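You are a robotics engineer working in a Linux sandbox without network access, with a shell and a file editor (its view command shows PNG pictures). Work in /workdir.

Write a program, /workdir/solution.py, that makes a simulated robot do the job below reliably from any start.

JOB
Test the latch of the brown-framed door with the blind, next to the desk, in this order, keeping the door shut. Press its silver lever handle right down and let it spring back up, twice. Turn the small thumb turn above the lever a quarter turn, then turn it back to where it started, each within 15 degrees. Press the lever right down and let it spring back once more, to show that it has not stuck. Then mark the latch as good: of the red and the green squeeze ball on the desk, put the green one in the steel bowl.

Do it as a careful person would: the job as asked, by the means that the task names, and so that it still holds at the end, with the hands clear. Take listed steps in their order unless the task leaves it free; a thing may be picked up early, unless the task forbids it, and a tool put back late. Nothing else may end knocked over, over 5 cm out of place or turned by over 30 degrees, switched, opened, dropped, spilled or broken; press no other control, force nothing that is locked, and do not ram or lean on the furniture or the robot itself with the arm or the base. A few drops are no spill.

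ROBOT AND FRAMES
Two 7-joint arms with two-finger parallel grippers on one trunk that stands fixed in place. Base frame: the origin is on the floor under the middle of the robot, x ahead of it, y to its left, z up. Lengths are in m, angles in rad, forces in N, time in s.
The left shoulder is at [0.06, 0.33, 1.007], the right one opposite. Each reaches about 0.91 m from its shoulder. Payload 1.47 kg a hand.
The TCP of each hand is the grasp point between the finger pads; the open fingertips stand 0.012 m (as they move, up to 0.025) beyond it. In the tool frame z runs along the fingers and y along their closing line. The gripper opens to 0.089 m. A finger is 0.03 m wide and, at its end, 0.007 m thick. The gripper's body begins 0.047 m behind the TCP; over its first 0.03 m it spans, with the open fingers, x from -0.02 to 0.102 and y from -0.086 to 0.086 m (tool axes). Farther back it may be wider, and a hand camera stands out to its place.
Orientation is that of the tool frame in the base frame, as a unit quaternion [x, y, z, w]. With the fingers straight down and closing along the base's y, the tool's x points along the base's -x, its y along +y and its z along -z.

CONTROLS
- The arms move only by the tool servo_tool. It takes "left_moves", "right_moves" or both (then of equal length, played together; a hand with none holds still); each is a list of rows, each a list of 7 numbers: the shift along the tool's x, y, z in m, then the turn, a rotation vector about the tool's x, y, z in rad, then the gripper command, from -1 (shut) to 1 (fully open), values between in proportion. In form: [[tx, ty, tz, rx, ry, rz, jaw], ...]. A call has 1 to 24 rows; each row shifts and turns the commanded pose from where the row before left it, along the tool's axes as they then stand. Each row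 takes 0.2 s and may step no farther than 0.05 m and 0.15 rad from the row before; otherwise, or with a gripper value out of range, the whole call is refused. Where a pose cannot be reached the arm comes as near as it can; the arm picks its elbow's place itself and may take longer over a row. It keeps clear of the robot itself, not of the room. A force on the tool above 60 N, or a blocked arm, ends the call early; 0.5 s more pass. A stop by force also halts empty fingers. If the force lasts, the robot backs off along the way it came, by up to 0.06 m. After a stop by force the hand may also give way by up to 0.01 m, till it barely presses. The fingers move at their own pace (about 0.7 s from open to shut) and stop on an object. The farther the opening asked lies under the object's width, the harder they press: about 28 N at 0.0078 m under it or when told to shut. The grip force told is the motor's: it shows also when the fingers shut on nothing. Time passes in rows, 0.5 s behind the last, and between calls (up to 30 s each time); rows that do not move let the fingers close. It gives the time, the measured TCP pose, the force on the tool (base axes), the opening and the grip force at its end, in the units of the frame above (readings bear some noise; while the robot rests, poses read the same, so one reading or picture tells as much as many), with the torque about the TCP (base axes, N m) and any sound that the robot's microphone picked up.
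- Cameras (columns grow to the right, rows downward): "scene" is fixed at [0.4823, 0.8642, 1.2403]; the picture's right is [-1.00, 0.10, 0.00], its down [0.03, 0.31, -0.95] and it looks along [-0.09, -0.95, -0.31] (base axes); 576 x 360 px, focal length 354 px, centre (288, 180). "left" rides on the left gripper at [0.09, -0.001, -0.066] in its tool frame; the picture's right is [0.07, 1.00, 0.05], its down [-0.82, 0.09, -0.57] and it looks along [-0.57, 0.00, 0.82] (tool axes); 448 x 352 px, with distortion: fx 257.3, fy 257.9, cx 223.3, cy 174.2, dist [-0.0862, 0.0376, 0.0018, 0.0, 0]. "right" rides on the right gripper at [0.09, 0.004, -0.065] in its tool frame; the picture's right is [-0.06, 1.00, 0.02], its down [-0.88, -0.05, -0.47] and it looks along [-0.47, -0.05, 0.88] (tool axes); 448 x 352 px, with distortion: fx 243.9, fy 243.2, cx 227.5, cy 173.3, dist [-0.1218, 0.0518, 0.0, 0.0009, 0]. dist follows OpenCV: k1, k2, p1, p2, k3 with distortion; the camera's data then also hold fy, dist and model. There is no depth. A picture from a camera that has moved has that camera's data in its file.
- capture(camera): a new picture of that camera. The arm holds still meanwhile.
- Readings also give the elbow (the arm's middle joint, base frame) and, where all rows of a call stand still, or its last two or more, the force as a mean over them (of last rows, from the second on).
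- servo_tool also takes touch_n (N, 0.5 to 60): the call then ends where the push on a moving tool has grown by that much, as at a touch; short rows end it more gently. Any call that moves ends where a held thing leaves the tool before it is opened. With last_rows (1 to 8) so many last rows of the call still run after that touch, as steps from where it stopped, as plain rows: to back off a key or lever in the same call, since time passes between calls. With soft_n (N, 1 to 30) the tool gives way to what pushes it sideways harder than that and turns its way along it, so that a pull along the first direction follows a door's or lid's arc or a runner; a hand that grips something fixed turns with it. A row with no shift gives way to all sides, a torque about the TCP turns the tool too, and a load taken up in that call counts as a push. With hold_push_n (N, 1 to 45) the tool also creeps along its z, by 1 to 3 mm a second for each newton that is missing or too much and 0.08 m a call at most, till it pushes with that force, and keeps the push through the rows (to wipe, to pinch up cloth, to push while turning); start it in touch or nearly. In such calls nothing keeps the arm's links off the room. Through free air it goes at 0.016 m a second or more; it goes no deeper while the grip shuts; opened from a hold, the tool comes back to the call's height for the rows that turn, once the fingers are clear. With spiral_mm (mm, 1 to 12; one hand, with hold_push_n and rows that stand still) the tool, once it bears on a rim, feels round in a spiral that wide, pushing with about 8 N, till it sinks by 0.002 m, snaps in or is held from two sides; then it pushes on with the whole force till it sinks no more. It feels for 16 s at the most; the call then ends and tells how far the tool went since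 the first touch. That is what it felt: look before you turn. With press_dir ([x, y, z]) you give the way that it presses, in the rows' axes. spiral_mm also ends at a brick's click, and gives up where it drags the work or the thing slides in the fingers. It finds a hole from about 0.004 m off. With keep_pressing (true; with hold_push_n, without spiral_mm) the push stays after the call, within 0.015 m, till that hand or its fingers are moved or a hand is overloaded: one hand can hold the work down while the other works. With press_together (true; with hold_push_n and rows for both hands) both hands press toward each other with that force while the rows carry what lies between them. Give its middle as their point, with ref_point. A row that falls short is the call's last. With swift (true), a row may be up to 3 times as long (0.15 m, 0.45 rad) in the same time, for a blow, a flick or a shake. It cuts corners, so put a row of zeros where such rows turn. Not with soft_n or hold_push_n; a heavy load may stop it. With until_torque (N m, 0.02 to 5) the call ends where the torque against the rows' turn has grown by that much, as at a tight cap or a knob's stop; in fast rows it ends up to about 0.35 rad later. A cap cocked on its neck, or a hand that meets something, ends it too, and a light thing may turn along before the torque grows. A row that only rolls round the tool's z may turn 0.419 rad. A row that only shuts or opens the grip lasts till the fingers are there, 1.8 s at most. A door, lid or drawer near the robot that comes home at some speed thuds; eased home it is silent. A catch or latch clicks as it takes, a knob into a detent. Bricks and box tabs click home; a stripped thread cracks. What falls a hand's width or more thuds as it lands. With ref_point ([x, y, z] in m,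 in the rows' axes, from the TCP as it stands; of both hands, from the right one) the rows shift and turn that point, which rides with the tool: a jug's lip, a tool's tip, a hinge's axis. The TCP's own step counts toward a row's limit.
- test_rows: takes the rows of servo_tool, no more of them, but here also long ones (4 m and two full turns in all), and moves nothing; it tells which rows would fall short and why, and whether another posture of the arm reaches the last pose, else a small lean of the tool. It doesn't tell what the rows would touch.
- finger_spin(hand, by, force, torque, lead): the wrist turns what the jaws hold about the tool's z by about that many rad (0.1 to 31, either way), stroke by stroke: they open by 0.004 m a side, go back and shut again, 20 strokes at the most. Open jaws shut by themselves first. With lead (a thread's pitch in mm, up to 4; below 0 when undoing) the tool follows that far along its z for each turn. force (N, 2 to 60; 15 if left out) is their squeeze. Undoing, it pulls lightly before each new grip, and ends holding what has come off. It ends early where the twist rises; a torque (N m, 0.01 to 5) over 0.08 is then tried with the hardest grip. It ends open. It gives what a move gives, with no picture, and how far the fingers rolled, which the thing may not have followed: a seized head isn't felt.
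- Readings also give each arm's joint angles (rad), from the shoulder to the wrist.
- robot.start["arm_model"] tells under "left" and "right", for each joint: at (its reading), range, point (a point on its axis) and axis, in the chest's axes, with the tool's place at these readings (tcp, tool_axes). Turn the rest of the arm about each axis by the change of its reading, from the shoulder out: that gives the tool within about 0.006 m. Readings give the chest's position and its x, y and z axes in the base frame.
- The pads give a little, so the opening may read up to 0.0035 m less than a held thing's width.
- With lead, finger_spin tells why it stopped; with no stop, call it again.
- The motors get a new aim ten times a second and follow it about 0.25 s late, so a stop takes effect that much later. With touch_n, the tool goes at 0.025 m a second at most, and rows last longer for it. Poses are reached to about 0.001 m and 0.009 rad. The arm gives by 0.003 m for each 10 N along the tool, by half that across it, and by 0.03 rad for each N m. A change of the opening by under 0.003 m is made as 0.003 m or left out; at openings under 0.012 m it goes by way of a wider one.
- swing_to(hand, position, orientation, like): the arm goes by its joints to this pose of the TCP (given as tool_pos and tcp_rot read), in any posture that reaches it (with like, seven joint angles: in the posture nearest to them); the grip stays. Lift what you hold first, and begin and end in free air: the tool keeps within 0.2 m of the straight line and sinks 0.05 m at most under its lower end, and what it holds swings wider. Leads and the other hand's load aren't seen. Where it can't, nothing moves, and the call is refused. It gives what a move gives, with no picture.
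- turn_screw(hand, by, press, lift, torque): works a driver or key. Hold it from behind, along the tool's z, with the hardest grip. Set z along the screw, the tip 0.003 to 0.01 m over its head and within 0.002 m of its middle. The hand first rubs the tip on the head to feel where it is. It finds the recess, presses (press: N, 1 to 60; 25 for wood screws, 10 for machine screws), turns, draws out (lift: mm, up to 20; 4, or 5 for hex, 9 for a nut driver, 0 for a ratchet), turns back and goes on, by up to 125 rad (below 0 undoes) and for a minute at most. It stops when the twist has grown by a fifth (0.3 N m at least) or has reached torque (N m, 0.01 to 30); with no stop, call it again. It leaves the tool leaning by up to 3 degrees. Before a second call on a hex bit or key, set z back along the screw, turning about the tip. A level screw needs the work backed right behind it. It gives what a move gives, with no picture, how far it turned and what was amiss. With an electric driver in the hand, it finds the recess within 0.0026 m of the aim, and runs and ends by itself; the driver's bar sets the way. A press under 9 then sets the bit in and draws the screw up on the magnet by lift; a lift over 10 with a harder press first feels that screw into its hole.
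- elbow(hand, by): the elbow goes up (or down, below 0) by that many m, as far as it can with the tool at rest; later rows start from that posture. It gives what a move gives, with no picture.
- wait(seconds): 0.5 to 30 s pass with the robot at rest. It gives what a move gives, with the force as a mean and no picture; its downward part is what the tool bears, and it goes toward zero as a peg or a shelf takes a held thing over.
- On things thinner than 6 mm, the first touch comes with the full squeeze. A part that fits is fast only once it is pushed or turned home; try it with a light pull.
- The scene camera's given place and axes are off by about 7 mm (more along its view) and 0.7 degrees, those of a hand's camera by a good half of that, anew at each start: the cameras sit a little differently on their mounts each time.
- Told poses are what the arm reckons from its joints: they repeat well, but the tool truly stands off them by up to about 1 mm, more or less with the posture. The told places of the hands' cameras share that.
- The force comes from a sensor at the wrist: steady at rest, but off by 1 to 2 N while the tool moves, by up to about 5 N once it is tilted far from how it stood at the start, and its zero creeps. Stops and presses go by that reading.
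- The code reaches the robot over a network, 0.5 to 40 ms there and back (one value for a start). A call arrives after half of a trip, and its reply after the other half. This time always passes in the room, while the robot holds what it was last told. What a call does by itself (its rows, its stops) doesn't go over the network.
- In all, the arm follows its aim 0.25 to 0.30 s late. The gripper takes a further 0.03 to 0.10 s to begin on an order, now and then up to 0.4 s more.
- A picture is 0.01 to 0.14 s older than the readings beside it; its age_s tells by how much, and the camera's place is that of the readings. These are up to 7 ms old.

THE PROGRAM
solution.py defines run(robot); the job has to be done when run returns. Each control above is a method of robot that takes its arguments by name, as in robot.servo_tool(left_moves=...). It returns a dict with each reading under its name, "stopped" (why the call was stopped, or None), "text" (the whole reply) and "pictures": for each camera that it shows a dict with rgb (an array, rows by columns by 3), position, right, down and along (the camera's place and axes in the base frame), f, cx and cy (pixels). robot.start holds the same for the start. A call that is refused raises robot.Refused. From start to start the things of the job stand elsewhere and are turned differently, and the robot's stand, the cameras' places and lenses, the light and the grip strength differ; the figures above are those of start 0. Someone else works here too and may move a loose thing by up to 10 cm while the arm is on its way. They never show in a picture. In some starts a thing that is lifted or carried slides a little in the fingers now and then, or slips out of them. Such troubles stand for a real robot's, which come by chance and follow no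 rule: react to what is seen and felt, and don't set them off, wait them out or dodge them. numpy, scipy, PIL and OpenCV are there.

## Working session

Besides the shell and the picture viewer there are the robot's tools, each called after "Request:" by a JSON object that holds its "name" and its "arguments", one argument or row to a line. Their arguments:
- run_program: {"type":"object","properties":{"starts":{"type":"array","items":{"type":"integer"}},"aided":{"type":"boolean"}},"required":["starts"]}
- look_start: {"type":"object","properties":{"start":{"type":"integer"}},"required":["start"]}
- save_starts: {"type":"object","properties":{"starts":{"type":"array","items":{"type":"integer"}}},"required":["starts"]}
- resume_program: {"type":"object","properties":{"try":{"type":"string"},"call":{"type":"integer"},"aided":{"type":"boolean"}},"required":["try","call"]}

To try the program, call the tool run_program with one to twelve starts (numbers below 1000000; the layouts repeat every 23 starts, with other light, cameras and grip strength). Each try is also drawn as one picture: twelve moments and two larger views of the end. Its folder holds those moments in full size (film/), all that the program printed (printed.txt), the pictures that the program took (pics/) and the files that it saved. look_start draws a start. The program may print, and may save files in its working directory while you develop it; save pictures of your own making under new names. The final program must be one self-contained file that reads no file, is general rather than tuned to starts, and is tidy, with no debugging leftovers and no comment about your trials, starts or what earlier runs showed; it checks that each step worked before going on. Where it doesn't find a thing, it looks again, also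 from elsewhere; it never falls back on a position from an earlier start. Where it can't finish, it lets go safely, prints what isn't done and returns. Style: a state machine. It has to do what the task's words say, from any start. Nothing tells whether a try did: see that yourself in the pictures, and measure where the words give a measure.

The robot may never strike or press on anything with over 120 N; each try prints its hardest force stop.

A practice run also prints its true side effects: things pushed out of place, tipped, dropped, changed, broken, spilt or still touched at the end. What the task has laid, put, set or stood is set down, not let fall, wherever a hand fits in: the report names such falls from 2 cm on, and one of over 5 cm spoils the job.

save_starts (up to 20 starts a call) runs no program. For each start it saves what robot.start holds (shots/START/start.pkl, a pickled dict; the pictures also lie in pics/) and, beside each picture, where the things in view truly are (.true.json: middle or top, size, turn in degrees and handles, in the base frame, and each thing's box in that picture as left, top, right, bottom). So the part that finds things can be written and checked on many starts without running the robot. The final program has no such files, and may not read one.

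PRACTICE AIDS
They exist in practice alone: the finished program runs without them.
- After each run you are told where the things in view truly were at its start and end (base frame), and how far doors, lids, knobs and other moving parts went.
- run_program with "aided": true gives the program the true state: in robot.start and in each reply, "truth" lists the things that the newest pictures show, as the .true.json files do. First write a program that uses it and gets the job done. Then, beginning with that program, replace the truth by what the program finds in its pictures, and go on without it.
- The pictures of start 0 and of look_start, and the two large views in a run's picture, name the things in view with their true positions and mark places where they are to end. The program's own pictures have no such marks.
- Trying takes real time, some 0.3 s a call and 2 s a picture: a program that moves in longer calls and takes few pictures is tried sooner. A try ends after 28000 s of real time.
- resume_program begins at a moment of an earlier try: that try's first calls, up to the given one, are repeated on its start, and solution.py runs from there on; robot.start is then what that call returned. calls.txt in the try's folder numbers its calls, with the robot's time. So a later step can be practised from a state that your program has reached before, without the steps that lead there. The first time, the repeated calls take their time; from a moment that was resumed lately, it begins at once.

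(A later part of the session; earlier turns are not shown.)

```bash
cd /workdir/dev; cat parts/20_view.py parts/30_latch.py parts/40_desk.py
```

```text
# ---------------------------------------------------------------- pictures

class View:
    """One picture with its camera. Points are in the base frame, pixels are (column, row)."""

    def __init__(self, picture):
        self.rgb = np.asarray(picture["rgb"], np.float32)
        self.grey = cv2.GaussianBlur(self.rgb[..., 1:].mean(2), (0, 0), 0.7)
        self.position = np.array(picture["position"], float)
        self.axes = np.column_stack([picture["right"], picture["down"], picture["along"]])
        self.focal = np.array([picture["f"], picture.get("fy", picture["f"])])
        self.centre = np.array([picture["cx"], picture["cy"]]) - 0.5
        self.dist = np.array(picture.get("dist", np.zeros(5)), float)

    def _distort(self, xy):
        k1, k2, p1, p2, k3 = self.dist
        x, y = xy[..., 0], xy[..., 1]
        r2 = np.minimum(x * x + y * y, 2.0)
        radial = 1 + r2 * (k1 + r2 * (k2 + r2 * k3))
        return np.stack([x * radial + 2 * p1 * x * y + p2 * (r2 + 2 * x * x),
                         y * radial + p1 * (r2 + 2 * y * y) + 2 * p2 * x * y], axis=-1)

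    def project(self, points):
        local = (points - self.position) @ self.axes
        xy = np.where(local[..., 2:] > 0.01, local[..., :2] / np.maximum(local[..., 2:], 0.01), 4.0)
        return self._distort(np.clip(xy, -4, 4)) * self.focal + self.centre

    def rays(self, pixels):
        seen = (np.asarray(pixels, float) - self.centre) / self.focal
        xy = seen.copy()
        for _ in range(10):
            xy += seen - self._distort(xy)
        return unit(np.concatenate([xy, np.ones_like(xy[..., :1])], axis=-1) @ self.axes.T)

    def sample(self, points, image=None, outside=np.nan):
        """The grey value, or that of another image of this view, where the points appear."""
        pixels = self.project(points)
        image = self.grey if image is None else image
        return ndimage.map_coordinates(image, [pixels[..., 1], pixels[..., 0]], order=1, cval=outside)

    def remounted(self, correction):
        """This view with its camera shifted and turned (six numbers, in the camera's own axes)."""
        view = copy.copy(self)
        view.position = self.position + self.axes @ correction[:3]
        view.axes = self.axes @ Rotation.from_rotvec(correction[3:]).as_matrix()
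        return view


# A thing as one camera sees it: it lies at origin + direction * ratio * size.
Sighting = namedtuple("Sighting", "origin direction ratio")
Thing = namedtuple("Thing", "centre size")


def sighting_of(view, centre, size):
    return Sighting(view.position, unit(centre - view.position), np.linalg.norm(centre - view.position) / size)


def at_height(sighting, z):
    return sighting.origin + sighting.direction * (z - sighting.origin[2]) / min(sighting.direction[2], -0.01)


def locate(sightings, size, size_spread=0.15):
    """The thing that best explains the sightings, given its rough size, and the worst misfit in spreads."""
    rows, targets = [np.array([[0, 0, 0, 1 / (size * size_spread)]])], [[1 / size_spread]]
    for origin, direction, ratio in sightings:
        along = np.outer(direction, direction)
        weight = (np.eye(3) - along) / (0.002 + 0.01 * ratio * size) + along / (0.06 * ratio * size)
        rows.append(weight @ np.column_stack([np.eye(3), -ratio * direction]))
        targets.append(weight @ origin)
    rows, targets = np.vstack(rows), np.concatenate(targets)
    solution = np.linalg.lstsq(rows, targets, rcond=None)[0]
    return Thing(solution[:3], solution[3]), np.abs(rows @ solution - targets).max()


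def triangulate(sightings, size):
    """The thing on which most sightings agree, from directions far enough apart, or None."""
    sightings = [s for s in sightings if s is not None][-8:]
    for count in range(len(sightings), 1, -1):
        fits = [locate(group, size) for group in itertools.combinations(sightings, count)
                if min(a.direction @ b.direction for a in group for b in group) < np.cos(0.15)]
        thing, misfit = min(fits, key=lambda fit: fit[1], default=(None, np.inf))
        if misfit < 2.5:
            return thing
    return None


# ---------------------------------------------------------------- seeing the latch

ROSE_SPACING = 0.07                 # rough distance between the two round plates, refined from the pictures
ROSE_RADII = np.array([0.34, 0.41])  # of the thumb turn's plate and the lever's, as parts of the latch's size


class Latch:
    """The door's fittings: centre is the face of the thumb turn's plate, yaw the way into the door."""

    def __init__(self, centre, yaw, spacing, size):
        self.centre, self.yaw, self.spacing, self.size = np.array(centre), yaw, spacing, size
        self.inward = heading(yaw)
        self.right = np.cross(self.inward, UP)
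        self.blade_front = self.centre - 0.37 * size * self.inward
        self.lever_pivot = self.centre - spacing * UP - 0.76 * size * self.inward
        self.lever_length = 1.7 * size
        self.lever_radius = 0.12 * size

    def spoke(self, angle):
        """Directions in the door's plane, clockwise from its right."""
        return np.multiply.outer(np.cos(angle), self.right) - np.multiply.outer(np.sin(angle), UP)


def bright_spots(view, count=30):
    """Pixel and radius of the spots that stand out most from a darker ground."""
    image = np.log(view.grey + 5)
    radii = 3.5 * 1.3 ** np.arange(10)
    stack = []
    for radius in radii:
        smooth = cv2.GaussianBlur(image, (0, 0), 0.35 * radius)
        around = [ndimage.shift(smooth, np.round(1.6 * radius * heading(a)[:2]), order=0, mode="nearest")
                  for a in np.arange(10) * np.pi / 5]
        stack.append(cv2.GaussianBlur(image, (0, 0), 0.55 * radius) - np.sort(around, axis=0)[3:8].mean(0))
    stack = np.array(stack)
    peaks = np.argwhere((stack == ndimage.maximum_filter(stack, (3, 7, 7))) & (stack > 0.1))
    peaks = peaks[np.argsort(-stack[tuple(peaks.T)])[:count]]
    return [(np.array([column, row]), radii[level]) for level, row, column in peaks]


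def rose_contrast(view, poses):
    """For rows (x, y, z, yaw): how clearly two bright plates stand there, one over the other, on a dark stile."""
    ring = np.array([heading(a)[:2] for a in (np.arange(12) + 0.5) * np.pi / 6])
    plates = [((0, 0), ROSE_RADII[0]), ((0, -1), ROSE_RADII[1])]
    stile = [(side, height) for side in (-0.3, 0.3) for height in (-2.6, -2.2, -1.8, 0.6, 0.8, 1.0)]
    pattern = np.array([middle + part * radius * ring for part in (0.75, 1.3) for middle, radius in plates] + [stile])
    right = np.column_stack([np.sin(poses[:, 3]), -np.cos(poses[:, 3]), np.zeros(len(poses))])
    offsets = pattern[..., :1] * right[:, None, None] + pattern[..., 1:] * UP
    values = np.log(view.sample(poses[:, None, None, :3] + ROSE_SPACING * offsets) + 5)
    bright = np.sort(np.nan_to_num(values[:, :2], nan=2.0), axis=2)[..., :6].mean(2)
    dark = np.sort(np.nan_to_num(values[:, 2:], nan=5.0), axis=2)[..., 4:11].mean(2)
    return bright.min(1) - dark.max(1)


def sight_latch(view):
    """Where a picture shows the thumb turn's plate, or None."""
    rng = np.random.default_rng(0)
    best, best_score = None, 0.25
    for pixel, radius in bright_spots(view):
        ray = view.rays(pixel)
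        across = axes_from(ray, UP + 1e-3)
        for drop in (0, 1):
            distance = view.focal[0] * ROSE_RADII[drop] * ROSE_SPACING / radius
            pose = np.append(view.position + distance * ray + drop * ROSE_SPACING * UP, np.arctan2(ray[1], ray[0]))
            facing = pose[3]
            for spread, needed in ((1.0, -0.1), (0.5, 0.05), (0.25, 0.15), (0.12, 0.15)):
                shifts = rng.normal(0, spread, (150, 3)) * [0.006, 0.006, 0.25 * distance] @ across.T
                poses = np.vstack([pose, pose + np.column_stack([shifts, rng.normal(0, 0.6 * spread, 150)])])
                poses[:, 3] = np.clip(poses[:, 3], facing - 1.1, facing + 1.1)
                scores = rose_contrast(view, poses)
                pose, score = poses[scores.argmax()], scores.max()
                if score < needed:
                    break
            if score > best_score:
                best, best_score = pose, score
    view.score = best_score  #DEV
    return None if best is None else sighting_of(view, best[:3], ROSE_SPACING)


def door_yaw(views, centre):
    """The way into the door, from the level edges on it (slats, rails, lever), or None if too few show."""
    yaws = np.radians(np.arange(-110, 70, 0.25))
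    inward = np.array([heading(yaw) for yaw in yaws])
    right = np.cross(inward, UP)
    votes = np.zeros(len(yaws))
    for view in views:
        image = np.clip(110 * np.log(view.grey / 25 + 1), 0, 255)
        image = np.clip(128 + 3 * (image - cv2.GaussianBlur(image, (0, 0), 6)), 0, 255).astype(np.uint8)
        lines = cv2.createLineSegmentDetector().detect(image)[0]
        if lines is None:
            continue
        ends = lines.reshape(-1, 2, 2)
        length = np.linalg.norm(ends[:, 0] - ends[:, 1], axis=1)[:, None]
        a, b = view.rays(ends[:, 0]), view.rays(ends[:, 1])
        normal, middle = unit(np.cross(a, b)), unit(a + b)
        distance = inward @ (centre - view.position) / np.maximum(middle @ inward.T, 1e-3)
        sideways = right @ (view.position - centre) + distance * (middle @ right.T)
        height = view.position[2] + distance * middle[:, 2:]
        on_door = (distance > 0) & (sideways > 0) & (sideways < 0.6) & (height > -0.1) & (length > 15)
        skew = (normal @ right.T) / np.sqrt(1.01 - (middle @ right.T) ** 2)
        telling = np.minimum(1, 3 * np.abs(middle[:, 2:])) * (np.abs(normal[:, 2:]) > 0.05)
        votes += (on_door * telling * length * np.exp(-0.5 * (skew / 0.015) ** 2)).sum(0)
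    door_yaw.votes = votes  #DEV
    return yaws[votes.argmax()] if votes.max() > 150 else None


def trace_roses(view, latch, height_ratio, reach):
    """Rays (camera axes) to the rims of the two plates, looked for near where the latch has them."""
    angles = np.arange(48) * np.pi / 24
    parts = np.linspace(1 - reach, 1 + reach, 41)
    spokes = latch.spoke(angles) * [1, 1, height_ratio]
    rims = []
    for plate, radius in enumerate(ROSE_RADII * latch.size):
        points = latch.centre - plate * latch.spacing * UP + radius * parts[:, None] * spokes[:, None]
        values = view.sample(points)
        ceiling = np.median(np.nan_to_num(values[:, :8]))
        fall = np.nan_to_num(-ndimage.gaussian_filter1d(np.minimum(values, 1.2 * ceiling), 1.5, axis=1, order=1))
        at = fall.argmax(1)
        good = (at > 1) & (at < 39) & (values[:, -1] < 0.75 * ceiling) & (fall.max(1) > 0.4 * np.median(fall.max(1)))
        rims.append(unit(points[good, at[good]] - view.position) @ view.axes)
    return rims


def fit_latch(views, rough):
    """Fit the latch to one hand's close views, together with the error in that camera's mounting.

    Gives the latch and the camera's correction, or None if the plates do not fit the pictures.
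    """
    def misfit(x, rims, yaw):
        latch, errors = Latch(x[:3], *x[3:6]), []
        for view, pair in zip(views, rims):
            view = view.remounted(x[7:])
            for plate, local in enumerate(pair):
                rays = local @ view.axes.T
                distance = (latch.centre - view.position) @ latch.inward / (rays @ latch.inward)
                offset = view.position + distance[:, None] * rays - latch.centre + plate * latch.spacing * UP
                radius = np.hypot(offset @ latch.right, offset[:, 2] / x[6])
                errors.append((radius - ROSE_RADII[plate] * latch.size) * view.focal[0] / distance)
        pixels = np.concatenate(errors)
        softened = np.sign(pixels) * np.sqrt(np.log1p((pixels / 0.7) ** 2)) * 0.5
        priors = [(x[3] - yaw) / 0.005, (x[4] / x[5] - 1) / 0.1, (x[6] - 1) / 0.08, *x[7:10] / 0.003, *x[10:] / 0.005]
        return np.concatenate([softened, priors]), pixels

    x = np.array([*rough.centre, rough.yaw, rough.spacing, rough.size, 1, 0, 0, 0, 0, 0, 0])
    for reach in (0.45, 0.35, 0.25, 0.18, 0.18):
        corrected = [view.remounted(x[7:]) for view in views]
        yaw = door_yaw(corrected, x[:3])
        if yaw is None or abs(yaw - rough.yaw) > 0.15:
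            yaw = rough.yaw
        rims = [trace_roses(view, Latch(x[:3], *x[3:6]), x[6], reach) for view in corrected]
        x = optimize.least_squares(lambda x: misfit(x, rims, yaw)[0], x, x_scale=0.01, max_nfev=30).x
    fitting = np.abs(misfit(x, rims, yaw)[1]) < 1.0
    fit_latch.info = (x, fitting.sum() / len(views), len(fitting) / len(views), rims)  #DEV
    if fitting.sum() < 30 * len(views) or not 0.6 < x[5] / ROSE_SPACING < 1.4:
        return None
    return Latch(x[:3], *x[3:6]), x[7:]


def bar_angle(views, latch, centre, span, half_width, angles):
    """Of the angles (clockwise from the door's right), the one along which a bar's long edges run."""
    along = np.linspace(*span, 21)[:, None, None] * latch.spoke(angles)[:, None, None]
    across = np.linspace(-half_width, half_width, 31)[:, None] * latch.spoke(angles + np.pi / 2)[:, None, None]
    scores = np.zeros(len(angles))
    for view in views:
        slope = np.nan_to_num(np.diff(np.log(view.sample(centre + along + across) + 20), axis=2))
        scores += (np.median(slope, axis=1) ** 2).sum(1)
    bar_angle.scores = scores  #DEV
    return angles[ndimage.gaussian_filter1d(scores, 1.5).argmax()]


def blade_angle(views, latch):
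    """How far the thumb turn's blade stands clockwise from upright."""
    half = 0.2 * latch.size
    return bar_angle(views, latch, latch.blade_front, (-half, half), half / 2, np.radians(np.arange(45, 225))) - np.pi / 2


def lever_angle(view, latch):
    """How far the lever hangs below level, judged where it passes in front of the dark stile."""
    span = (0.3 * latch.size, 0.7 * latch.size)
    return bar_angle([view], latch, latch.lever_pivot, span, 1.7 * latch.lever_radius, np.radians(np.arange(-20, 60)))


# ---------------------------------------------------------------- seeing the balls and the bowl

RED, GREEN = 0, 1
BALL_RADIUS, BOWL_RADIUS, BOWL_HEIGHT = 0.03, 0.063, 0.053  # rough sizes, refined from the pictures


def colourfulness(view, channel):
    """How far one colour channel stands above the other two, from about 0 for grey to 1."""
    rgb = cv2.GaussianBlur(view.rgb, (0, 0), 0.8)
    return (rgb[..., channel] - np.delete(rgb, channel, axis=2).max(2)) / (rgb[..., channel] + 25)


def sight_ball(view, channel):
    """Where a picture shows the red or the green ball, or None. Part of its outline may be hidden."""
    strength = colourfulness(view, channel)
    peak = ndimage.minimum_filter(strength, 7).max()
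    if peak < (0.4 if channel == RED else 0.2):
        return None
    mask = cv2.morphologyEx((strength > 0.5 * peak).astype(np.uint8), cv2.MORPH_OPEN, np.ones((5, 5)))
    outline = max(cv2.findContours(mask, cv2.RETR_EXTERNAL, cv2.CHAIN_APPROX_NONE)[0], key=cv2.contourArea)[:, 0]
    outline = outline[((outline > 1) & (outline < np.array(mask.shape[::-1]) - 2)).all(1)]
    if len(outline) < 30:
        return None
    rays = view.rays(outline)
    trios = rays[np.random.default_rng(0).integers(len(rays), size=(200, 3))]
    axes = np.cross(trios[:, 1] - trios[:, 0], trios[:, 2] - trios[:, 0]) + 1e-12
    axes = unit(axes) * np.sign(axes @ rays[0])[:, None]
    radii = np.arccos(np.clip((axes * trios[:, 0]).sum(1), -1, 1))[:, None]
    tolerance = 0.04 * np.linalg.norm(rays.std(0)) + 0.7 / view.focal[0]
    on_cone = (np.abs(np.arccos(np.clip(axes @ rays.T, -1, 1)) - radii) < tolerance) & (radii < 0.5)
    rays = rays[on_cone[on_cone.sum(1).argmax()]]
    if len(rays) < 25:
        return None
    cone = np.linalg.lstsq(rays, np.ones(len(rays)), rcond=None)[0]
    angle = np.arccos(min(1 / np.linalg.norm(cone), 1 - 1e-6))
    if len(rays) < 2.2 * angle * view.focal[0]:
        return None
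    return Sighting(view.position, unit(cone), 1 / np.sin(angle))


def sight_bowl(view, near, reach, radii=np.arange(0.048, 0.08, 0.002), needed=0.45):
    """Where a picture shows the bowl's rim, within reach of a point at about the rim's height, or None."""
    cell, border = 0.002, 50
    steps = cell * np.arange(-int(reach / cell) - border, int(reach / cell) + border + 1)
    plane = near + np.stack(np.broadcast_arrays(steps[:, None], steps, 0.0), axis=-1)
    coloured = np.maximum(colourfulness(view, RED), colourfulness(view, GREEN)) > 0.2
    hidden = view.sample(plane, cv2.dilate(coloured.astype(np.float32), np.ones((7, 7))), outside=1.0)
    image = np.log(view.sample(plane, outside=0.0) + 20)
    slope = ndimage.gaussian_filter(image, 0.8, order=(1, 0)) + 1j * ndimage.gaussian_filter(image, 0.8, order=(0, 1))
    edges = slope ** 2 / (np.abs(slope) ** 2 + 0.03 ** 2) * (ndimage.maximum_filter(hidden, 5) < 0.5)

    offset = np.add.outer(np.arange(-border, border + 1), 1j * np.arange(-border, border + 1)) + 1e-9
    scores = []
    for radius in radii:
        ring = np.exp(-0.5 * ((np.abs(offset) - radius / cell) / 0.6) ** 2)
        kernel = ring * np.conj(offset / np.abs(offset)) ** 2 / ring.sum()
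        scores.append(signal.fftconvolve(edges, kernel, "same").real)
    scores = np.array(scores) * (box_distance(plane * [1, 1, 0], *TRUNK_PLATE) > 0.05)
    scores *= np.linalg.norm(plane - near, axis=-1) < reach
    view.score = scores.max()  #DEV
    if scores.max() < needed:
        return None
    top = ndimage.label(scores > 0.85 * scores.max())[0]
    level, row, column = np.nonzero(top == top.flat[scores.argmax()])
    weights = scores[level, row, column] - 0.85 * scores.max()
    return sighting_of(view, np.average(plane[row, column], 0, weights), np.average(radii[level], 0, weights))
```

```bash
cd /workdir/dev; cat parts/50_body.py parts/60_ways.py parts/80_dev.py
```

```text
# ---------------------------------------------------------------- driving the robot

class Body:
    """The robot, its latest readings, and the pose and opening that each hand was last told."""

    def __init__(self, robot):
        self.robot = robot
        self.readings = dict(robot.start)
        self.arms = {hand: Arm(hand, robot.start) for hand in HANDS}
        self.aim = {hand: self.pose(hand) for hand in HANDS}
        self.jaw = dict.fromkeys(HANDS, 1.0)
        self.first_views = {name: View(picture) for name, picture in robot.start["pictures"].items()}
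        self.mounts = {}
        for hand, (position, axes) in self.aim.items():
            view = self.first_views[hand]
            self.mounts[hand] = axes.T @ (view.position - position), axes_from(axes.T @ view.axes[:, 2], [1, 0, 0])

    def read(self, hand, name):
        return np.array(self.readings[f"{hand}_{name}"], float)

    def pose(self, hand):
        return self.read(hand, "tool_pos"), Rotation.from_quat(self.read(hand, "tcp_rot")).as_matrix()

    def joints(self, hand):
        return self.read(hand, "joint angles")

    def look(self, camera):
        return View(self.robot.capture(camera=camera)["pictures"][camera])

    def looking_pose(self, hand, eye, target, roll):
        """The tool pose that puts the hand's camera at the eye, facing the target."""
        offset, camera_axes = self.mounts[hand]
        axes = axes_from(target - eye, UP) @ turn(UP, roll) @ camera_axes.T
        return eye - axes @ offset, axes

    def _servo(self, hand, steps, **stops):
        rows = [[*map(float, step), self.jaw[hand]] for step in steps]
        self.readings.update(self.robot.servo_tool(**{f"{hand}_moves": rows}, **stops))
        if self.readings["stopped"]:
            self.aim[hand] = self.pose(hand)
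        return self.readings["stopped"]

    def grip(self, hand, opening):
        """Drive the fingers to an opening and give the opening that they reach."""
        self.jaw[hand] = float(np.clip(2 * opening / FULL_OPENING - 1, -1, 1))
        self._servo(hand, np.zeros((4, 6)))
        return float(self.read(hand, "opening"))

    def push(self, hand, poses, speed=0.1, spin=0.6, **stops):
        """Lead the tool through the poses, whatever it meets. Gives why it stopped early, or None."""
        track = [self.aim[hand], *in_steps([self.aim[hand], *poses], 0.2 * speed, 0.2 * spin)]
        steps = [[*r0.T @ (p1 - p0), *rotvec(r0.T @ r1)] for (p0, r0), (p1, r1) in zip(track, track[1:])]
        for first in range(0, len(steps), 24):
            stopped = self._servo(hand, steps[first:first + 24], **stops)
            if stopped:
                return stopped
        self.aim[hand] = track[-1]
        return None

    def move(self, hand, poses, speed=0.1):
        """Lead the tool through free air, and check that it arrives."""
        stopped = self.push(hand, poses, speed)
        if stopped or np.linalg.norm(self.pose(hand)[0] - poses[-1][0]) > 0.008:
            raise Trouble(f"the {hand} hand did not get where it was sent ({stopped or 'it fell short'})")

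    def shift(self, hand, offset, speed=0.1):
        position, axes = self.aim[hand]
        self.move(hand, [(position + offset, axes)], speed)

    def swing(self, hand, corners):
        """Follow a joint path in short swings; a piece that is refused is done by the servo."""
        arm = self.arms[hand]
        for a, b in zip(corners, corners[1:]):
            stations = np.linspace(a, b, int(np.abs(b - a).max() / 0.55) + 2)
            for here, there in zip(stations, stations[1:]):
                poses = list(zip(*arm.tool(np.linspace(here, there, 5)[1:])))
                position, axes = poses[-1]
                try:
                    self.readings.update(self.robot.swing_to(
                        hand=hand, position=position.tolist(), like=there.tolist(),
                        orientation=Rotation.from_matrix(axes).as_quat().tolist()))
                except self.robot.Refused as e:
                    print("refused", e, hand, self.joints(hand), there.round(3))  #DEV
                    self.move(hand, poses)
                if self.readings["stopped"]:
                    self.aim[hand] = self.pose(hand)
                    raise Trouble(f"the {hand} arm was stopped on its way ({self.readings['stopped']})")
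                self.aim[hand] = position, axes
                if np.abs(self.joints(hand) - there).max() > 0.25: print("off", hand, self.joints(hand), there.round(3))  #DEV


# ---------------------------------------------------------------- ways to do the steps

QUARTER = np.pi / 2
BALL_DEPTH = 0.009  # the middle of a held ball lies this far beyond the TCP
HOVER = 0.13        # a hand looks at what it is to take, or has left, from this far back


def latch_view_ways(latch):
    """Close looks with the camera over, beside and off the plates, so that its own error shows too."""
    ways = []
    for (side, side_cost), (back, back_cost), (yaw, yaw_cost) in itertools.product(
            ((1, 0), (-1, 0.6)), ((0.135, 0), (0.115, 0.2)), ((0, 0), (-0.35, 0.1), (0.35, 0.3))):
        axes = turn(UP, yaw) @ turn(latch.right, -0.1 * side) @ axes_from(latch.inward, side * UP)
        middle = latch.centre - 0.01 * UP - back * axes[:, 2]
        poses = [(middle, axes), (middle + 0.06 * latch.right, axes), (middle - 0.01 * UP, axes @ turn(UP, QUARTER)),
                 (middle - 0.04 * latch.right, axes @ turn(UP, 0.4))]
        ways.append(Way(side_cost + back_cost + yaw_cost, poses))
    return ways


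def on_lever(latch, angle):
    """Where the TCP is when the shut fingers lie with their edge on the lever and it is down by the angle."""
    edge = latch.lever_pivot + 0.7 * latch.lever_length * latch.spoke(angle) + latch.lever_radius * latch.spoke(angle - QUARTER)
    return edge + FINGER_HALF_WIDTH * UP + FINGER_THICKNESS * latch.right - 0.006 * latch.inward


def lever_ways(latch):
    """Wait over the lever, then go down with it. Fingers that come from the left or below press the door shut."""
    ways = []
    for (yaw, yaw_cost), (pitch, pitch_cost) in itertools.product(
            ((0, 0), (-0.22, 0.1), (-0.42, 0.3), (0.2, 0.5)), ((0, 0), (0.15, 0.25), (-0.15, 0.35))):
        axes = turn(UP, yaw) @ turn(latch.right, pitch) @ axes_from(latch.inward, UP)
        top = on_lever(latch, 0)
        points = [top + 0.045 * UP - 0.025 * latch.inward, top + 0.018 * UP, on_lever(latch, 0.4), on_lever(latch, 0.9)]
        ways.append(Way(yaw_cost + pitch_cost, [(point, axes) for point in points]))
    return ways


def thumb_ways(latch, blade, angle):
    """Wait before the thumb turn, go in on its blade as it stands, and turn it clockwise by the angle."""
    ways = []
    for (side, side_cost), (back, back_cost) in itertools.product(((1, 0), (-1, 0.2)), ((0.1, 0), (0.082, 0.15))):
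        axes = turn(latch.inward, blade) @ axes_from(latch.inward, side * UP)
        hold = latch.centre - (FINGER_TIP + 0.004) * latch.inward
        poses = [(latch.centre - back * latch.inward, axes), (hold, axes), (hold, axes @ turn(UP, angle))]
        ways.append(Way(side_cost + back_cost, poses))
    return ways


def over_desk(shoulder, point, tilt, roll):
    """The pose that holds a ball at the point from above, the fingers leaning away from the shoulder by tilt."""
    away = unit((point - shoulder) * [1, 1, 0])
    axes = axes_from(np.sin(tilt) * away - np.cos(tilt) * UP, -away) @ turn(UP, roll)
    return point - BALL_DEPTH * axes[:, 2], axes


def backed(pose, distance):
    return pose[0] - distance * pose[1][:, 2], pose[1]


def raised(pose, height):
    return pose[0] + height * UP, pose[1]


def bowl_distance(points, bowl):
    return np.linalg.norm(np.maximum([level_distance(points, bowl.centre) - bowl.size,
                                      points[..., 2] - bowl.centre[2]], 0), axis=0)


def hand_gap(pose, distance, with_fingers):
    """The least gap between the open hand in a pose and things whose distance is given as a function."""
    spheres = [(c, r) for a, b, r in HAND_CAPSULES[:4] for c in beads(a, b, r)]
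    if with_fingers:
        spheres += [((x, y, z), 0.008) for x in (-0.009, 0.009) for y in (-0.051, 0.051) for z in (-0.04, -0.02, 0.004)]
    centres, radii = (np.array(column) for column in zip(*spheres))
    return (distance(pose[0] + centres @ pose[1].T) - radii).min()


class _Log:  #DEV
    def __init__(s, r): s.r = r; s.start = r.start; s.Refused = r.Refused; s.log = [("start", {}, {k: v for k, v in r.start.items() if k != "pictures"})]  #DEV
    def __getattr__(s, n):  #DEV
        def f(**k):  #DEV
            try: o = getattr(s.r, n)(**k)  #DEV
            except s.Refused as e: s.log.append((n, k, {"refused": str(e)})); raise  #DEV
            s.log.append((n, k, {a: b for a, b in o.items() if a != "pictures"}))  #DEV
            if o.get("stopped"): print("   STOP", len(s.log) - 1, o["stopped"])  #DEV
            return o  #DEV
        return f  #DEV
_run = run  #DEV
def run(robot):  #DEV
    import pickle  #DEV
    r = _Log(robot)  #DEV
    try: _run(r)  #DEV
    finally: pickle.dump(r.log, open("log.pkl", "wb"))  #DEV
```

```bash
cd /workdir/dev; cat parts/70_job.py
```

```text
# ---------------------------------------------------------------- the job

class State(enum.Enum):
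    FIND_DOOR = enum.auto()
    MEASURE_LATCH = enum.auto()
    PRESS_LEVER = enum.auto()
    TURN_THUMB = enum.auto()
    RETURN_THUMB = enum.auto()
    LEAVE_DOOR = enum.auto()
    FIND_THINGS = enum.auto()
    PICK_BALL = enum.auto()
    CARRY_BALL = enum.auto()
    SET_BALL_DOWN = enum.auto()
    CHECK_BALL = enum.auto()
    DONE = enum.auto()


DOOR_STATES = (State.FIND_DOOR, State.MEASURE_LATCH, State.PRESS_LEVER, State.TURN_THUMB, State.RETURN_THUMB)
LATCH_TEST = (
    ("first press of the lever", State.PRESS_LEVER),
    ("second press of the lever", State.PRESS_LEVER),
    ("quarter turn of the thumb turn", State.TURN_THUMB),
    ("turning the thumb turn back", State.RETURN_THUMB),
    ("last press of the lever", State.PRESS_LEVER),
)
TRIES_PER_STATE = 5
# Places close to the robot from which the left hand looks round for the door, and the headings it looks in.
LOOKOUTS = (((0.29, 0.13, 1.38), -0.9), ((0.29, 0.15, 1.17), -0.9), ((0.2, 0.08, 1.28), -0.4),
            ((0.31, 0.2, 1.28), -1.4), ((0.22, 0.05, 1.14), -0.7), ((0.27, 0.3, 1.33), 0.3),
            ((0.22, 0.05, 1.45), -0.9), ((0.27, 0.36, 1.2), 1.1))
# Places from which it looks at things on the desk: toward its shoulder, to the left, and up from them.
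DESK_LOOKOUTS = ((0.2, 0.09, 0.36), (0.16, -0.09, 0.33), (0.08, 0.0, 0.42), (0.28, 0.0, 0.5),
                 (0.15, 0.2, 0.5), (0.15, -0.2, 0.5))


class Job:
    """The state machine. Each state has a method of its name, which gives the next state or raises Trouble."""

    def __init__(self, robot):
        self.body = Body(robot)
        self.rng = np.random.default_rng(0)
        self.hand = "left"
        self.steps_left = list(LATCH_TEST)
        self.latch = self.correction = None
        self.blade = self.blade_home = None
        self.ball = self.red_ball = self.bowl = self.over_bowl = None
        self.desk = 0.9
        self.holding = None

    def run(self):
        state, failures = State.FIND_DOOR, dict.fromkeys(State, 0)
        while state is not State.DONE:
            try:
                print("--", state.name, self.body.readings["t"], self.hand)  #DEV
                state = getattr(self, state.name.lower())()
            except (Trouble, self.body.robot.Refused) as trouble:
                print(f"{state.name}: {trouble}")
                failures[state] += 1
                if failures[state] == TRIES_PER_STATE:
                    self.give_up(state)
                    return
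                state = self.recover(state)
        print("Done: the latch is tested and the green ball lies in the bowl.")

    def recover(self, state):
        """Get the hand clear after a failed step and say where to go on."""
        if state in DOOR_STATES:
            self.back_off_door()
            return State.FIND_DOOR if state in DOOR_STATES[:2] else State.MEASURE_LATCH
        if self.holding == "ball" and not self.has_ball():
            self.holding = None
        self.back_off_desk()
        return State.FIND_THINGS

    def give_up(self, state):
        if state in DOOR_STATES:
            self.back_off_door()
        else:
            if self.holding == "ball" and self.has_ball():
                self.put_ball_back()
            self.holding = None
            self.back_off_desk()
        undone = [name for name, _ in self.steps_left] + ["putting the green ball in the bowl"]
        print("Not done: " + "; ".join(undone) + ".")

    def back_off_door(self):
        if self.latch is None:
            return
        if self.holding:
            self.body.grip(self.hand, 0.03)
            self.holding = None
        position, axes = self.body.pose(self.hand)
        distance = (self.latch.centre - position) @ self.latch.inward
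        if distance < 0.08:
            over_lever = position + max(0, on_lever(self.latch, 0)[2] + 0.02 - position[2]) * UP
            self.body.push(self.hand, [(over_lever, axes), (over_lever - (0.09 - distance) * self.latch.inward, axes)])

    def back_off_desk(self):
        pose = self.body.pose(self.hand)
        if pose[0][2] < self.desk + 0.15:
            self.body.push(self.hand, [raised(pose, self.desk + 0.16 - pose[0][2])], 0.08)

    # ------------------------------------------------------------ getting about

    def obstacles(self):
        """The room as far as it is known. Where it is not, the arms keep close to the robot."""
        behind = [lambda p: np.maximum(p[..., 2] - 1.0, p[..., 0] + 0.2), lambda p: p[..., 0] + 0.5,
                  lambda p: p[..., 2] - self.desk]
        latch = self.latch
        if latch is None:
            return behind + [lambda p: 0.5 - p[..., 0], lambda p: 0.42 - p @ heading(-0.8)]

        def out(p):
            return (latch.centre - p) @ latch.inward

        def right(p):
            return (p - latch.centre) @ latch.right

        fittings = np.vstack([beads(latch.lever_pivot, latch.lever_pivot + latch.lever_length * latch.right, 0.015),
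                              latch.blade_front + 0.008 * latch.inward])
        return behind + [
            lambda p: out(p) - 0.018,                                    # door, blind and window
            lambda p: np.maximum(out(p) - 0.045, 0.38 - right(p)),       # the blind's wand, on the hinge side
            lambda p: sphere_distance(p, fittings, latch.lever_radius),
            lambda p: np.minimum(0.66 - right(p), right(p) + 1.0),       # side wall, far end of the desk
            lambda p: np.max([p[..., 2] - self.desk - 0.07, 0.25 - p[..., 0], right(p) + 0.28], axis=0),  # on the desk
        ]

    def arm_obstacle(self, hand, postures, last_link=7, margin=0.0):
        arm = self.body.arms[hand]
        chosen = arm.link <= last_link
        centres = arm.spheres(np.atleast_2d(postures))[:, chosen]
        radii = np.tile(arm.radii[chosen], len(centres)) + margin
        return functools.partial(sphere_distance, centres=centres.reshape(-1, 3), radii=radii)

    def planner(self, hand, *more):
        return Planner(self.body.arms[hand], self.obstacles() + list(more), self.rng)

    def plans(self, hand, ways):
        """Plans that take it that the other arm will make room."""
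        column = self.arm_obstacle(other(hand), self.body.joints(other(hand)), last_link=0, margin=0.01)
        return self.planner(hand, column).plans(ways, self.body.joints(hand))

    def merit(self, hand, ways):
        return max((plan.merit for plan in self.plans(hand, ways)), default=-np.inf)

    def travel(self, hand, goals):
        """Swing to the first of the postures to which there is a free path; say whether there was one."""
        planner = self.planner(hand, self.arm_obstacle(other(hand), self.body.joints(other(hand))))
        for goal in goals:
            corners = planner.gaps(goal[None]).min() > 0.005 and planner.path(self.body.joints(hand), goal)
            if corners:
                self.body.swing(hand, corners)
                return True
        return False

    def make_room(self, hand, postures):
        """Take the other arm out of the way of these postures; say whether it is clear of them."""
        idle = other(hand)
        arm, needed = self.body.arms[idle], self.arm_obstacle(hand, postures, margin=0.02)

        def gap():
            return (needed(arm.spheres(self.body.joints(idle)[None])[0]) - arm.radii)[arm.link > 0].min()

        if gap() < 0.025:
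            present = self.arm_obstacle(hand, self.body.joints(hand))
            self.travel(idle, self.planner(idle, needed, present).aside(self.body.joints(idle)))
        return gap() > 0

    def reach(self, hand, ways):
        """Go to where the best of the ways begins, in a posture fit for all of it, and give its poses."""
        for plan in self.plans(hand, ways)[:4]:
            if self.make_room(hand, plan.postures) and self.travel(hand, plan.postures[:1]):
                print("reach", hand, round(plan.merit, 2), plan.postures[0].round(2), plan.poses[0][1][:, 2].round(2), plan.poses[0][1][:, 0].round(2))  #DEV
                return plan.poses
        raise Trouble(f"the {hand} arm has no free way to its next place")

    def look_from(self, hand, eye, target):
        """The hand's view of the target from the eye, or None if it cannot get there."""
        rolls = ((0, 0), (np.pi, 0), (QUARTER, 0.15), (-QUARTER, 0.15))
        try:
            self.reach(hand, [Way(cost, [self.body.looking_pose(hand, eye, target, roll)]) for roll, cost in rolls])
        except Trouble:
            return None
        return self.body.look(hand)

    # ------------------------------------------------------------ the door

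    def find_door(self):
        """Look round until several views agree on the latch. The balls in those views give the desk's height."""
        views = list(self.body.first_views.values()) if self.latch is None else []
        sightings = [sight_latch(view) for view in views]
        found, looks = None, 0
        for eye, yaw in LOOKOUTS:
            eye = np.array(eye) + self.rng.uniform(-0.01, 0.01, 3)
            target = found.centre - 0.08 * UP if found else (eye + 0.6 * heading(yaw)) * [1, 1, 0] + 1.05 * UP
            view = self.look_from("left", eye, target)
            if view is None:
                continue
            looks += 1
            views.append(view)
            sightings.append(sight_latch(view))
            found = triangulate(sightings, ROSE_SPACING)
            inward = door_yaw(views, found.centre) if found and looks > 1 else None
            if inward is not None:
                self.latch = Latch(found.centre, inward, found.size, found.size)
                print("rough", found, np.degrees(inward))  #DEV
                for colour in (RED, GREEN):
                    ball = triangulate([sight_ball(view, colour) for view in views], BALL_RADIUS)
                    self.desk = ball.centre[2] - ball.size if ball else self.desk
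                return State.MEASURE_LATCH
        raise Trouble("the door's lever and thumb turn were not found")

    def measure_latch(self):
        """Choose the arm that suits the door, and measure the latch from close by with its camera."""
        latch = self.latch
        tasks = latch_view_ways(latch), lever_ways(latch), thumb_ways(latch, 0, QUARTER)
        merits = {hand: min(self.merit(hand, ways) for ways in tasks) for hand in HANDS}
        print(merits)  #DEV
        self.hand = hand = max(merits, key=merits.get)
        poses = self.reach(hand, tasks[0])
        self.body.grip(hand, FULL_OPENING)
        views = []
        for pose in poses:
            self.body.move(hand, [pose])
            views.append(self.body.look(hand))
        found = triangulate([sight_latch(view) for view in views], ROSE_SPACING)
        fit = found and fit_latch(views, Latch(found.centre, latch.yaw, found.size, found.size))
        if not fit:
            raise Trouble("the latch was not recognised from close by")
        self.latch, self.correction = fit
        views = [view.remounted(self.correction) for view in views]
        self.see_blade(views)
        if self.blade_home is None:
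            self.blade_home = self.blade
        print(f"Thumb turn at {self.latch.centre.round(4)}, standing at {np.degrees(self.blade):.0f} degrees; "
              f"the door faces {np.degrees(self.latch.yaw):.1f} degrees.")
        return self.steps_left[0][1]

    def see_blade(self, views):
        """Update the blade's angle. It looks the same after half a turn, so take the one nearest to the last."""
        last = self.blade or 0.0
        self.blade = last + (blade_angle(views, self.latch) - last + QUARTER) % np.pi - QUARTER

    def step_done(self, note):
        print(f"{self.steps_left.pop(0)[0].capitalize()}: {note}.")
        return self.steps_left[0][1] if self.steps_left else State.LEAVE_DOOR

    def press_lever(self):
        """Press the lever to its stop with the shut fingers, lift them off, and see that it has sprung back."""
        body, hand, latch = self.body, self.hand, self.latch
        waiting, (above, axes) = self.reach(hand, lever_ways(latch))[:2]
        body.grip(hand, 0)
        body.move(hand, [(above, axes)])
        angle, force = self.push_lever_to_stop(axes)
        body.move(hand, [(on_lever(latch, angle / 2), axes), (above, axes), waiting], 0.12)
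        rest = lever_angle(body.look(hand).remounted(self.correction), latch)
        if abs(rest) > np.radians(12):
            raise Trouble(f"the lever seems to hang at {np.degrees(rest):.0f} degrees")
        return self.step_done(f"stop felt at {np.degrees(angle):.0f} degrees and {force:.0f} N, "
                              f"seen back at {np.degrees(rest):.0f} degrees")

    def push_lever_to_stop(self, axes):
        """Go down along the lever's arc until the force grows but the fingers get no farther."""
        body, hand, latch = self.body, self.hand, self.latch
        unloaded = body.read(hand, "contact_force")
        target, history = on_lever(latch, 0.4) + 0.001 * latch.inward, []
        for _ in range(40):
            stopped = body.push(hand, [(target, axes)], 0.04)
            position, force = body.pose(hand)[0], np.linalg.norm(body.read(hand, "contact_force") - unloaded)
            edge = position - FINGER_HALF_WIDTH * UP - FINGER_THICKNESS * latch.right - latch.lever_pivot
            angle = np.arctan2(-edge[2], edge @ latch.right) + latch.lever_radius / np.linalg.norm(edge)
            onward = latch.spoke(0.8 * angle + QUARTER)
            print("   ", (np.array([edge @ latch.right, edge @ latch.inward, edge[2]]) * 1000).round(1), round(np.degrees(angle), 1), round(force, 1), round((body.read(hand, "contact_force") - unloaded) @ latch.inward, 1), round(np.linalg.norm(target - position) * 1000, 1), body.readings["text"].count("thud"))  #DEV
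            at_stop = any(force - old_force > max(4, 3000 * (position - old) @ onward) for old, old_force in history)
            if at_stop and angle > 0.45:
                return angle, force
            if stopped or force > 52 or angle > 1.2:
                break
            history.append((position, force))
            give = np.linalg.norm(target - position) / max(force, 3)
            step = np.clip(5 * give, 0.002, 0.005) * (2 if angle < 0.52 else 1)
            target = target + step * (onward + 0.05 * latch.inward)
        raise Trouble(f"the lever's stop was not felt ({force:.0f} N at {np.degrees(angle):.0f} degrees)")

    def take_blade(self, angle):
        """Slide the fingers over the blade until they touch its plate, and shut them, ready to turn by the angle."""
        body, hand, latch = self.body, self.hand, self.latch
        hold, axes = self.reach(hand, thumb_ways(latch, self.blade, angle))[1]
        body.grip(hand, 0.028)
        body.move(hand, [(latch.blade_front - (FINGER_TIP + 0.01) * latch.inward, axes)])
        touched = body.push(hand, [(hold + 0.02 * latch.inward, axes)], 0.012, touch_n=4)
        position = body.pose(hand)[0]
        print("touch", (position - hold) @ latch.inward)  #DEV
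        if not touched or (hold - position) @ latch.inward > 0.011:
            raise Trouble("the fingers did not meet the thumb turn's plate where it was seen")
        body.shift(hand, -0.004 * latch.inward)
        self.holding = "blade"
        if not 0.003 < body.grip(hand, 0) < 0.016:
            raise Trouble("the fingers did not shut on the thumb turn's blade")

    def turn_blade_to(self, goal):
        """Turn the blade toward an angle, but no farther than a stop, and say whether it got there."""
        body, hand = self.body, self.hand
        if self.holding != "blade":
            self.take_blade(goal - self.blade)
        before, thickness = body.pose(hand)[1], body.read(hand, "opening")
        position, axes = body.aim[hand]
        body.push(hand, [(position, axes @ turn(UP, goal - self.blade))], spin=0.36, until_torque=0.5)
        self.blade += rotvec(before.T @ body.pose(hand)[1])[2]
        print("turned", body.readings["stopped"], body.read(hand, "contact_force"), body.read(hand, "wrist_torque"), thickness, body.read(hand, "opening"), body.readings["text"].count("click"))  #DEV
        if abs(body.read(hand, "opening") - thickness) > 0.004:
            raise Trouble("the blade did not stay flat between the fingers")
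        return abs(self.blade - goal) < np.radians(10)

    def turn_thumb(self):
        """A quarter turn clockwise, or the other way if a stop is in the way."""
        if not any(self.turn_blade_to(self.blade_home + sense * QUARTER) for sense in (1, -1)):
            self.turn_blade_to(self.blade_home)
            raise Trouble("the thumb turn does not go a quarter turn either way")
        self.body.robot.wait(seconds=1.0)
        return self.step_done(f"turned by {np.degrees(self.blade - self.blade_home):.0f} degrees")

    def return_thumb(self):
        """Turn the blade back, let go, and see that it stands as it did."""
        self.turn_blade_to(self.blade_home)
        self.back_off_door()
        self.see_blade([self.body.look(self.hand).remounted(self.correction)])
        off = np.degrees(self.blade - self.blade_home)
        if abs(off) > 9:
            raise Trouble(f"the thumb turn is still {off:.0f} degrees from where it started")
        return self.step_done(f"seen {off:.0f} degrees from where it started")

    def leave_door(self):
        latch, hand = self.latch, self.hand
        near_latch = functools.partial(sphere_distance, centres=latch.lever_pivot[None], radii=0.12)
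        idle = self.arm_obstacle(other(hand), self.body.joints(other(hand)))
        self.travel(hand, self.planner(hand, near_latch, idle).aside(self.body.joints(hand)))
        self.body.grip(hand, FULL_OPENING)
        return State.FIND_THINGS

    # ------------------------------------------------------------ the ball

    def find_things(self):
        """Look at the desk from one place after another until the views agree on the green ball and the bowl."""
        hand = self.hand if self.holding else "left"
        shoulder = self.body.arms[hand].points[0]
        greens, reds, bowls = [], [], []
        middle = (self.latch.centre - 0.55 * self.latch.right - 0.33 * self.latch.inward) * [1, 1, 0] + self.desk * UP

        def study(view):
            greens.append(sight_ball(view, GREEN))
            reds.append(sight_ball(view, RED))
            bowls.append(sight_bowl(view, middle + BOWL_HEIGHT * UP, 0.4))

        def guess(sightings, height):
            points = [at_height(s, self.desk + height) for s in sightings if s is not None]
            return next((p for p in points[::-1] if level_distance(p, middle) < 0.6), middle)

        if not self.holding and self.body.jaw[hand] < 1:
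            self.body.grip(hand, FULL_OPENING)
        study(self.body.look("scene"))
        for back, left, up in DESK_LOOKOUTS:
            target = guess(bowls, BOWL_HEIGHT)
            if not self.holding:
                target = (target + guess(greens, BALL_RADIUS)) / 2
            away = unit((target - shoulder) * [1, 1, 0])
            view = self.look_from(hand, target - back * away + left * np.cross(UP, away) + up * UP, target)
            if view is None:
                continue
            study(view)
            ball = self.ball if self.holding else triangulate(greens, BALL_RADIUS)
            bowl = triangulate(bowls, BOWL_RADIUS)
            if len(bowls) > 2 and ball and bowl and 0.025 < bowl.centre[2] - ball.centre[2] + ball.size < 0.09:
                self.ball, self.bowl, self.red_ball = ball, bowl, triangulate(reds, BALL_RADIUS)
                print(f"Green ball at {ball.centre.round(3)}, bowl's rim at {bowl.centre.round(3)}.")
                print(ball.size, bowl.size, self.red_ball)  #DEV
                if self.holding:
                    return State.CARRY_BALL
                if level_distance(ball.centre, bowl.centre) < bowl.size - 0.7 * ball.size:
                    return State.DONE
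                self.desk = ball.centre[2] - ball.size
                return State.PICK_BALL
        raise Trouble("the green ball and the bowl were not both found")

    def desk_distance(self, points):
        """Distance from the desk, the bowl and the red ball."""
        distances = [points[..., 2] - self.desk + 0.01, bowl_distance(points, self.bowl)]
        if self.red_ball:
            distances.append(np.linalg.norm(points - self.red_ball.centre, axis=-1) - self.red_ball.size)
        return np.min(distances, axis=0)

    def lift_height(self):
        """How far the ball is lifted to pass over the rim and the other ball."""
        return max(self.bowl.centre[2] - self.desk, 2 * self.ball.size) + 0.012

    def placing_ways(self, hand, roll):
        """Come over the bowl, go down into it and draw back; the hand leans only as far as its reach needs."""
        seat = np.append(self.bowl.centre[:2], self.desk + self.ball.size)
        for tilt in (0, 0.25, 0.45, 0.65, 0.85):
            pose = over_desk(self.body.arms[hand].points[0], seat, tilt, roll)
            if hand_gap(pose, self.desk_distance, False) > 0.002:
                over = raised(pose, self.lift_height())
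                yield Way(tilt * (0.8 + abs(np.sin(roll))), [over, pose, over, backed(over, 0.08)])

    def picking_ways(self, hand):
        """Hover, take the ball with room for the fingers, lift it, and go on to place it."""
        ways = []
        for roll, tilt in itertools.product(np.arange(-5, 7) * np.pi / 6, (0, 0.4)):
            pose = over_desk(self.body.arms[hand].points[0], self.ball.centre, tilt, roll)
            gap = hand_gap(pose, self.desk_distance, True)
            if gap > 0.002:
                cost = tilt + 0.08 * abs(roll) + 40 * max(0, 0.014 - gap)
                poses = [backed(pose, HOVER), pose, raised(pose, self.lift_height())]
                ways += [Way(cost + way.penalty, poses + way.poses) for way in self.placing_ways(hand, roll)]
        return [way for way in ways if all(self.body.arms[hand].may_reach(pose) for pose in way.poses)]

    def pick_ball(self):
        """Take the green ball from above, looking again on the way in case it has been moved."""
        ways = {hand: self.picking_ways(hand) for hand in HANDS}
        left = self.merit("left", ways["left"])
        self.hand = hand = "left" if left > 1.3 or left > self.merit("right", ways["right"]) - 0.15 else "right"
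        body = self.body
        body.grip(hand, FULL_OPENING)
        poses = self.reach(hand, ways[hand])
        axes, self.over_bowl = poses[1][1], poses[3]
        for back in (0.06, 0):
            seen = sight_ball(body.look(hand), GREEN)
            if seen is None or level_distance(at_height(seen, self.ball.centre[2]), self.ball.centre) > 0.02:
                raise Trouble("the green ball is no longer where it was")
            self.ball = self.ball._replace(centre=at_height(seen, self.ball.centre[2]))
            print("ball", self.ball, seen.origin + seen.direction * seen.ratio * self.ball.size)  #DEV
            pose = backed((self.ball.centre, axes), BALL_DEPTH + back)
            if body.push(hand, [pose], 0.025, touch_n=6):
                raise Trouble("the hand met something on its way down to the ball")
        body.grip(hand, 2 * self.ball.size - 0.014)
        print("grip", body.read(hand, "opening"), body.read(hand, "grip_force"), body.read(hand, "contact_force"))  #DEV
        if not self.has_ball():
            body.grip(hand, FULL_OPENING)
            raise Trouble("the fingers did not get hold of the ball")
        self.holding = "ball"
        body.shift(hand, self.lift_height() * UP, 0.08)
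        return State.CARRY_BALL

    def has_ball(self):
        return self.body.read(self.hand, "grip_force") > 1.5 and self.body.read(self.hand, "opening") > 0.02

    def carry_ball(self):
        """Bring the ball over the bowl and see from there that the bowl is still under it."""
        body, hand = self.body, self.hand
        if self.over_bowl is None:
            ways = [way for roll in np.arange(-3, 5) * np.pi / 4 for way in self.placing_ways(hand, roll)]
            self.over_bowl = self.reach(hand, [Way(way.penalty, way.poses[::-1]) for way in ways])[1]
        over, self.over_bowl = self.over_bowl, None
        body.move(hand, [over])
        if not self.has_ball():
            raise Trouble("the ball has left the fingers")
        radii = self.bowl.size + np.arange(-0.008, 0.009, 0.002)
        view = body.look(hand)
        seen = sight_bowl(view, self.bowl.centre, 0.03, radii, needed=0.22)
        print("bowl", view.score, seen and at_height(seen, self.bowl.centre[2]), seen and seen.origin + seen.direction * seen.ratio * self.bowl.size)  #DEV
        if seen is None:
            raise Trouble("the bowl is no longer where it was")
        centre = at_height(seen, self.bowl.centre[2])
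        body.shift(hand, centre - self.bowl.centre)
        self.bowl = self.bowl._replace(centre=centre)
        return State.SET_BALL_DOWN

    def lower_ball(self):
        """Go down until the ball rests on something, and give the height of that over the desk."""
        body, hand = self.body, self.hand

        def height():
            return backed(body.pose(hand), -BALL_DEPTH)[0][2] - self.ball.size - self.desk

        body.push(hand, [raised(body.aim[hand], -height() - 0.008)], 0.02, touch_n=3)
        print("lowered", height(), body.readings["stopped"], body.read(hand, "contact_force"))  #DEV
        return height()

    def release_ball(self):
        self.body.grip(self.hand, 2 * self.ball.size + 0.009)
        self.holding = None

    def put_ball_back(self):
        """Set the ball down where it was taken from."""
        position, axes = self.body.pose(self.hand)
        self.body.push(self.hand, [(np.append(self.ball.centre[:2], position[2]), axes)])
        self.lower_ball()
        self.release_ball()

    def set_ball_down(self):
        over = self.body.aim[self.hand]
        if self.lower_ball() > 0.024:
            raise Trouble("the ball met something above the bowl's floor")
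        self.release_ball()
        self.body.move(self.hand, [over, backed(over, 0.08)], 0.06)
        return State.CHECK_BALL

    def check_ball(self):
        """With the hand drawn back, see that the ball lies within the rim."""
        self.body.grip(self.hand, FULL_OPENING)
        view = self.body.look(self.hand)
        ball, bowl = sight_ball(view, GREEN), sight_bowl(view, self.bowl.centre, 0.04, needed=0.3)
        if ball is None or bowl is None:
            raise Trouble("the ball and the bowl are not both in view")
        off = level_distance(at_height(ball, self.ball.centre[2] + 0.005), at_height(bowl, self.bowl.centre[2]))
        if off > self.bowl.size - 0.7 * self.ball.size:
            raise Trouble("the ball does not lie in the bowl")
        print(f"The ball lies {1000 * off:.0f} mm from the middle of the bowl.")
        return State.DONE


def run(robot):
    Job(robot).run()
```

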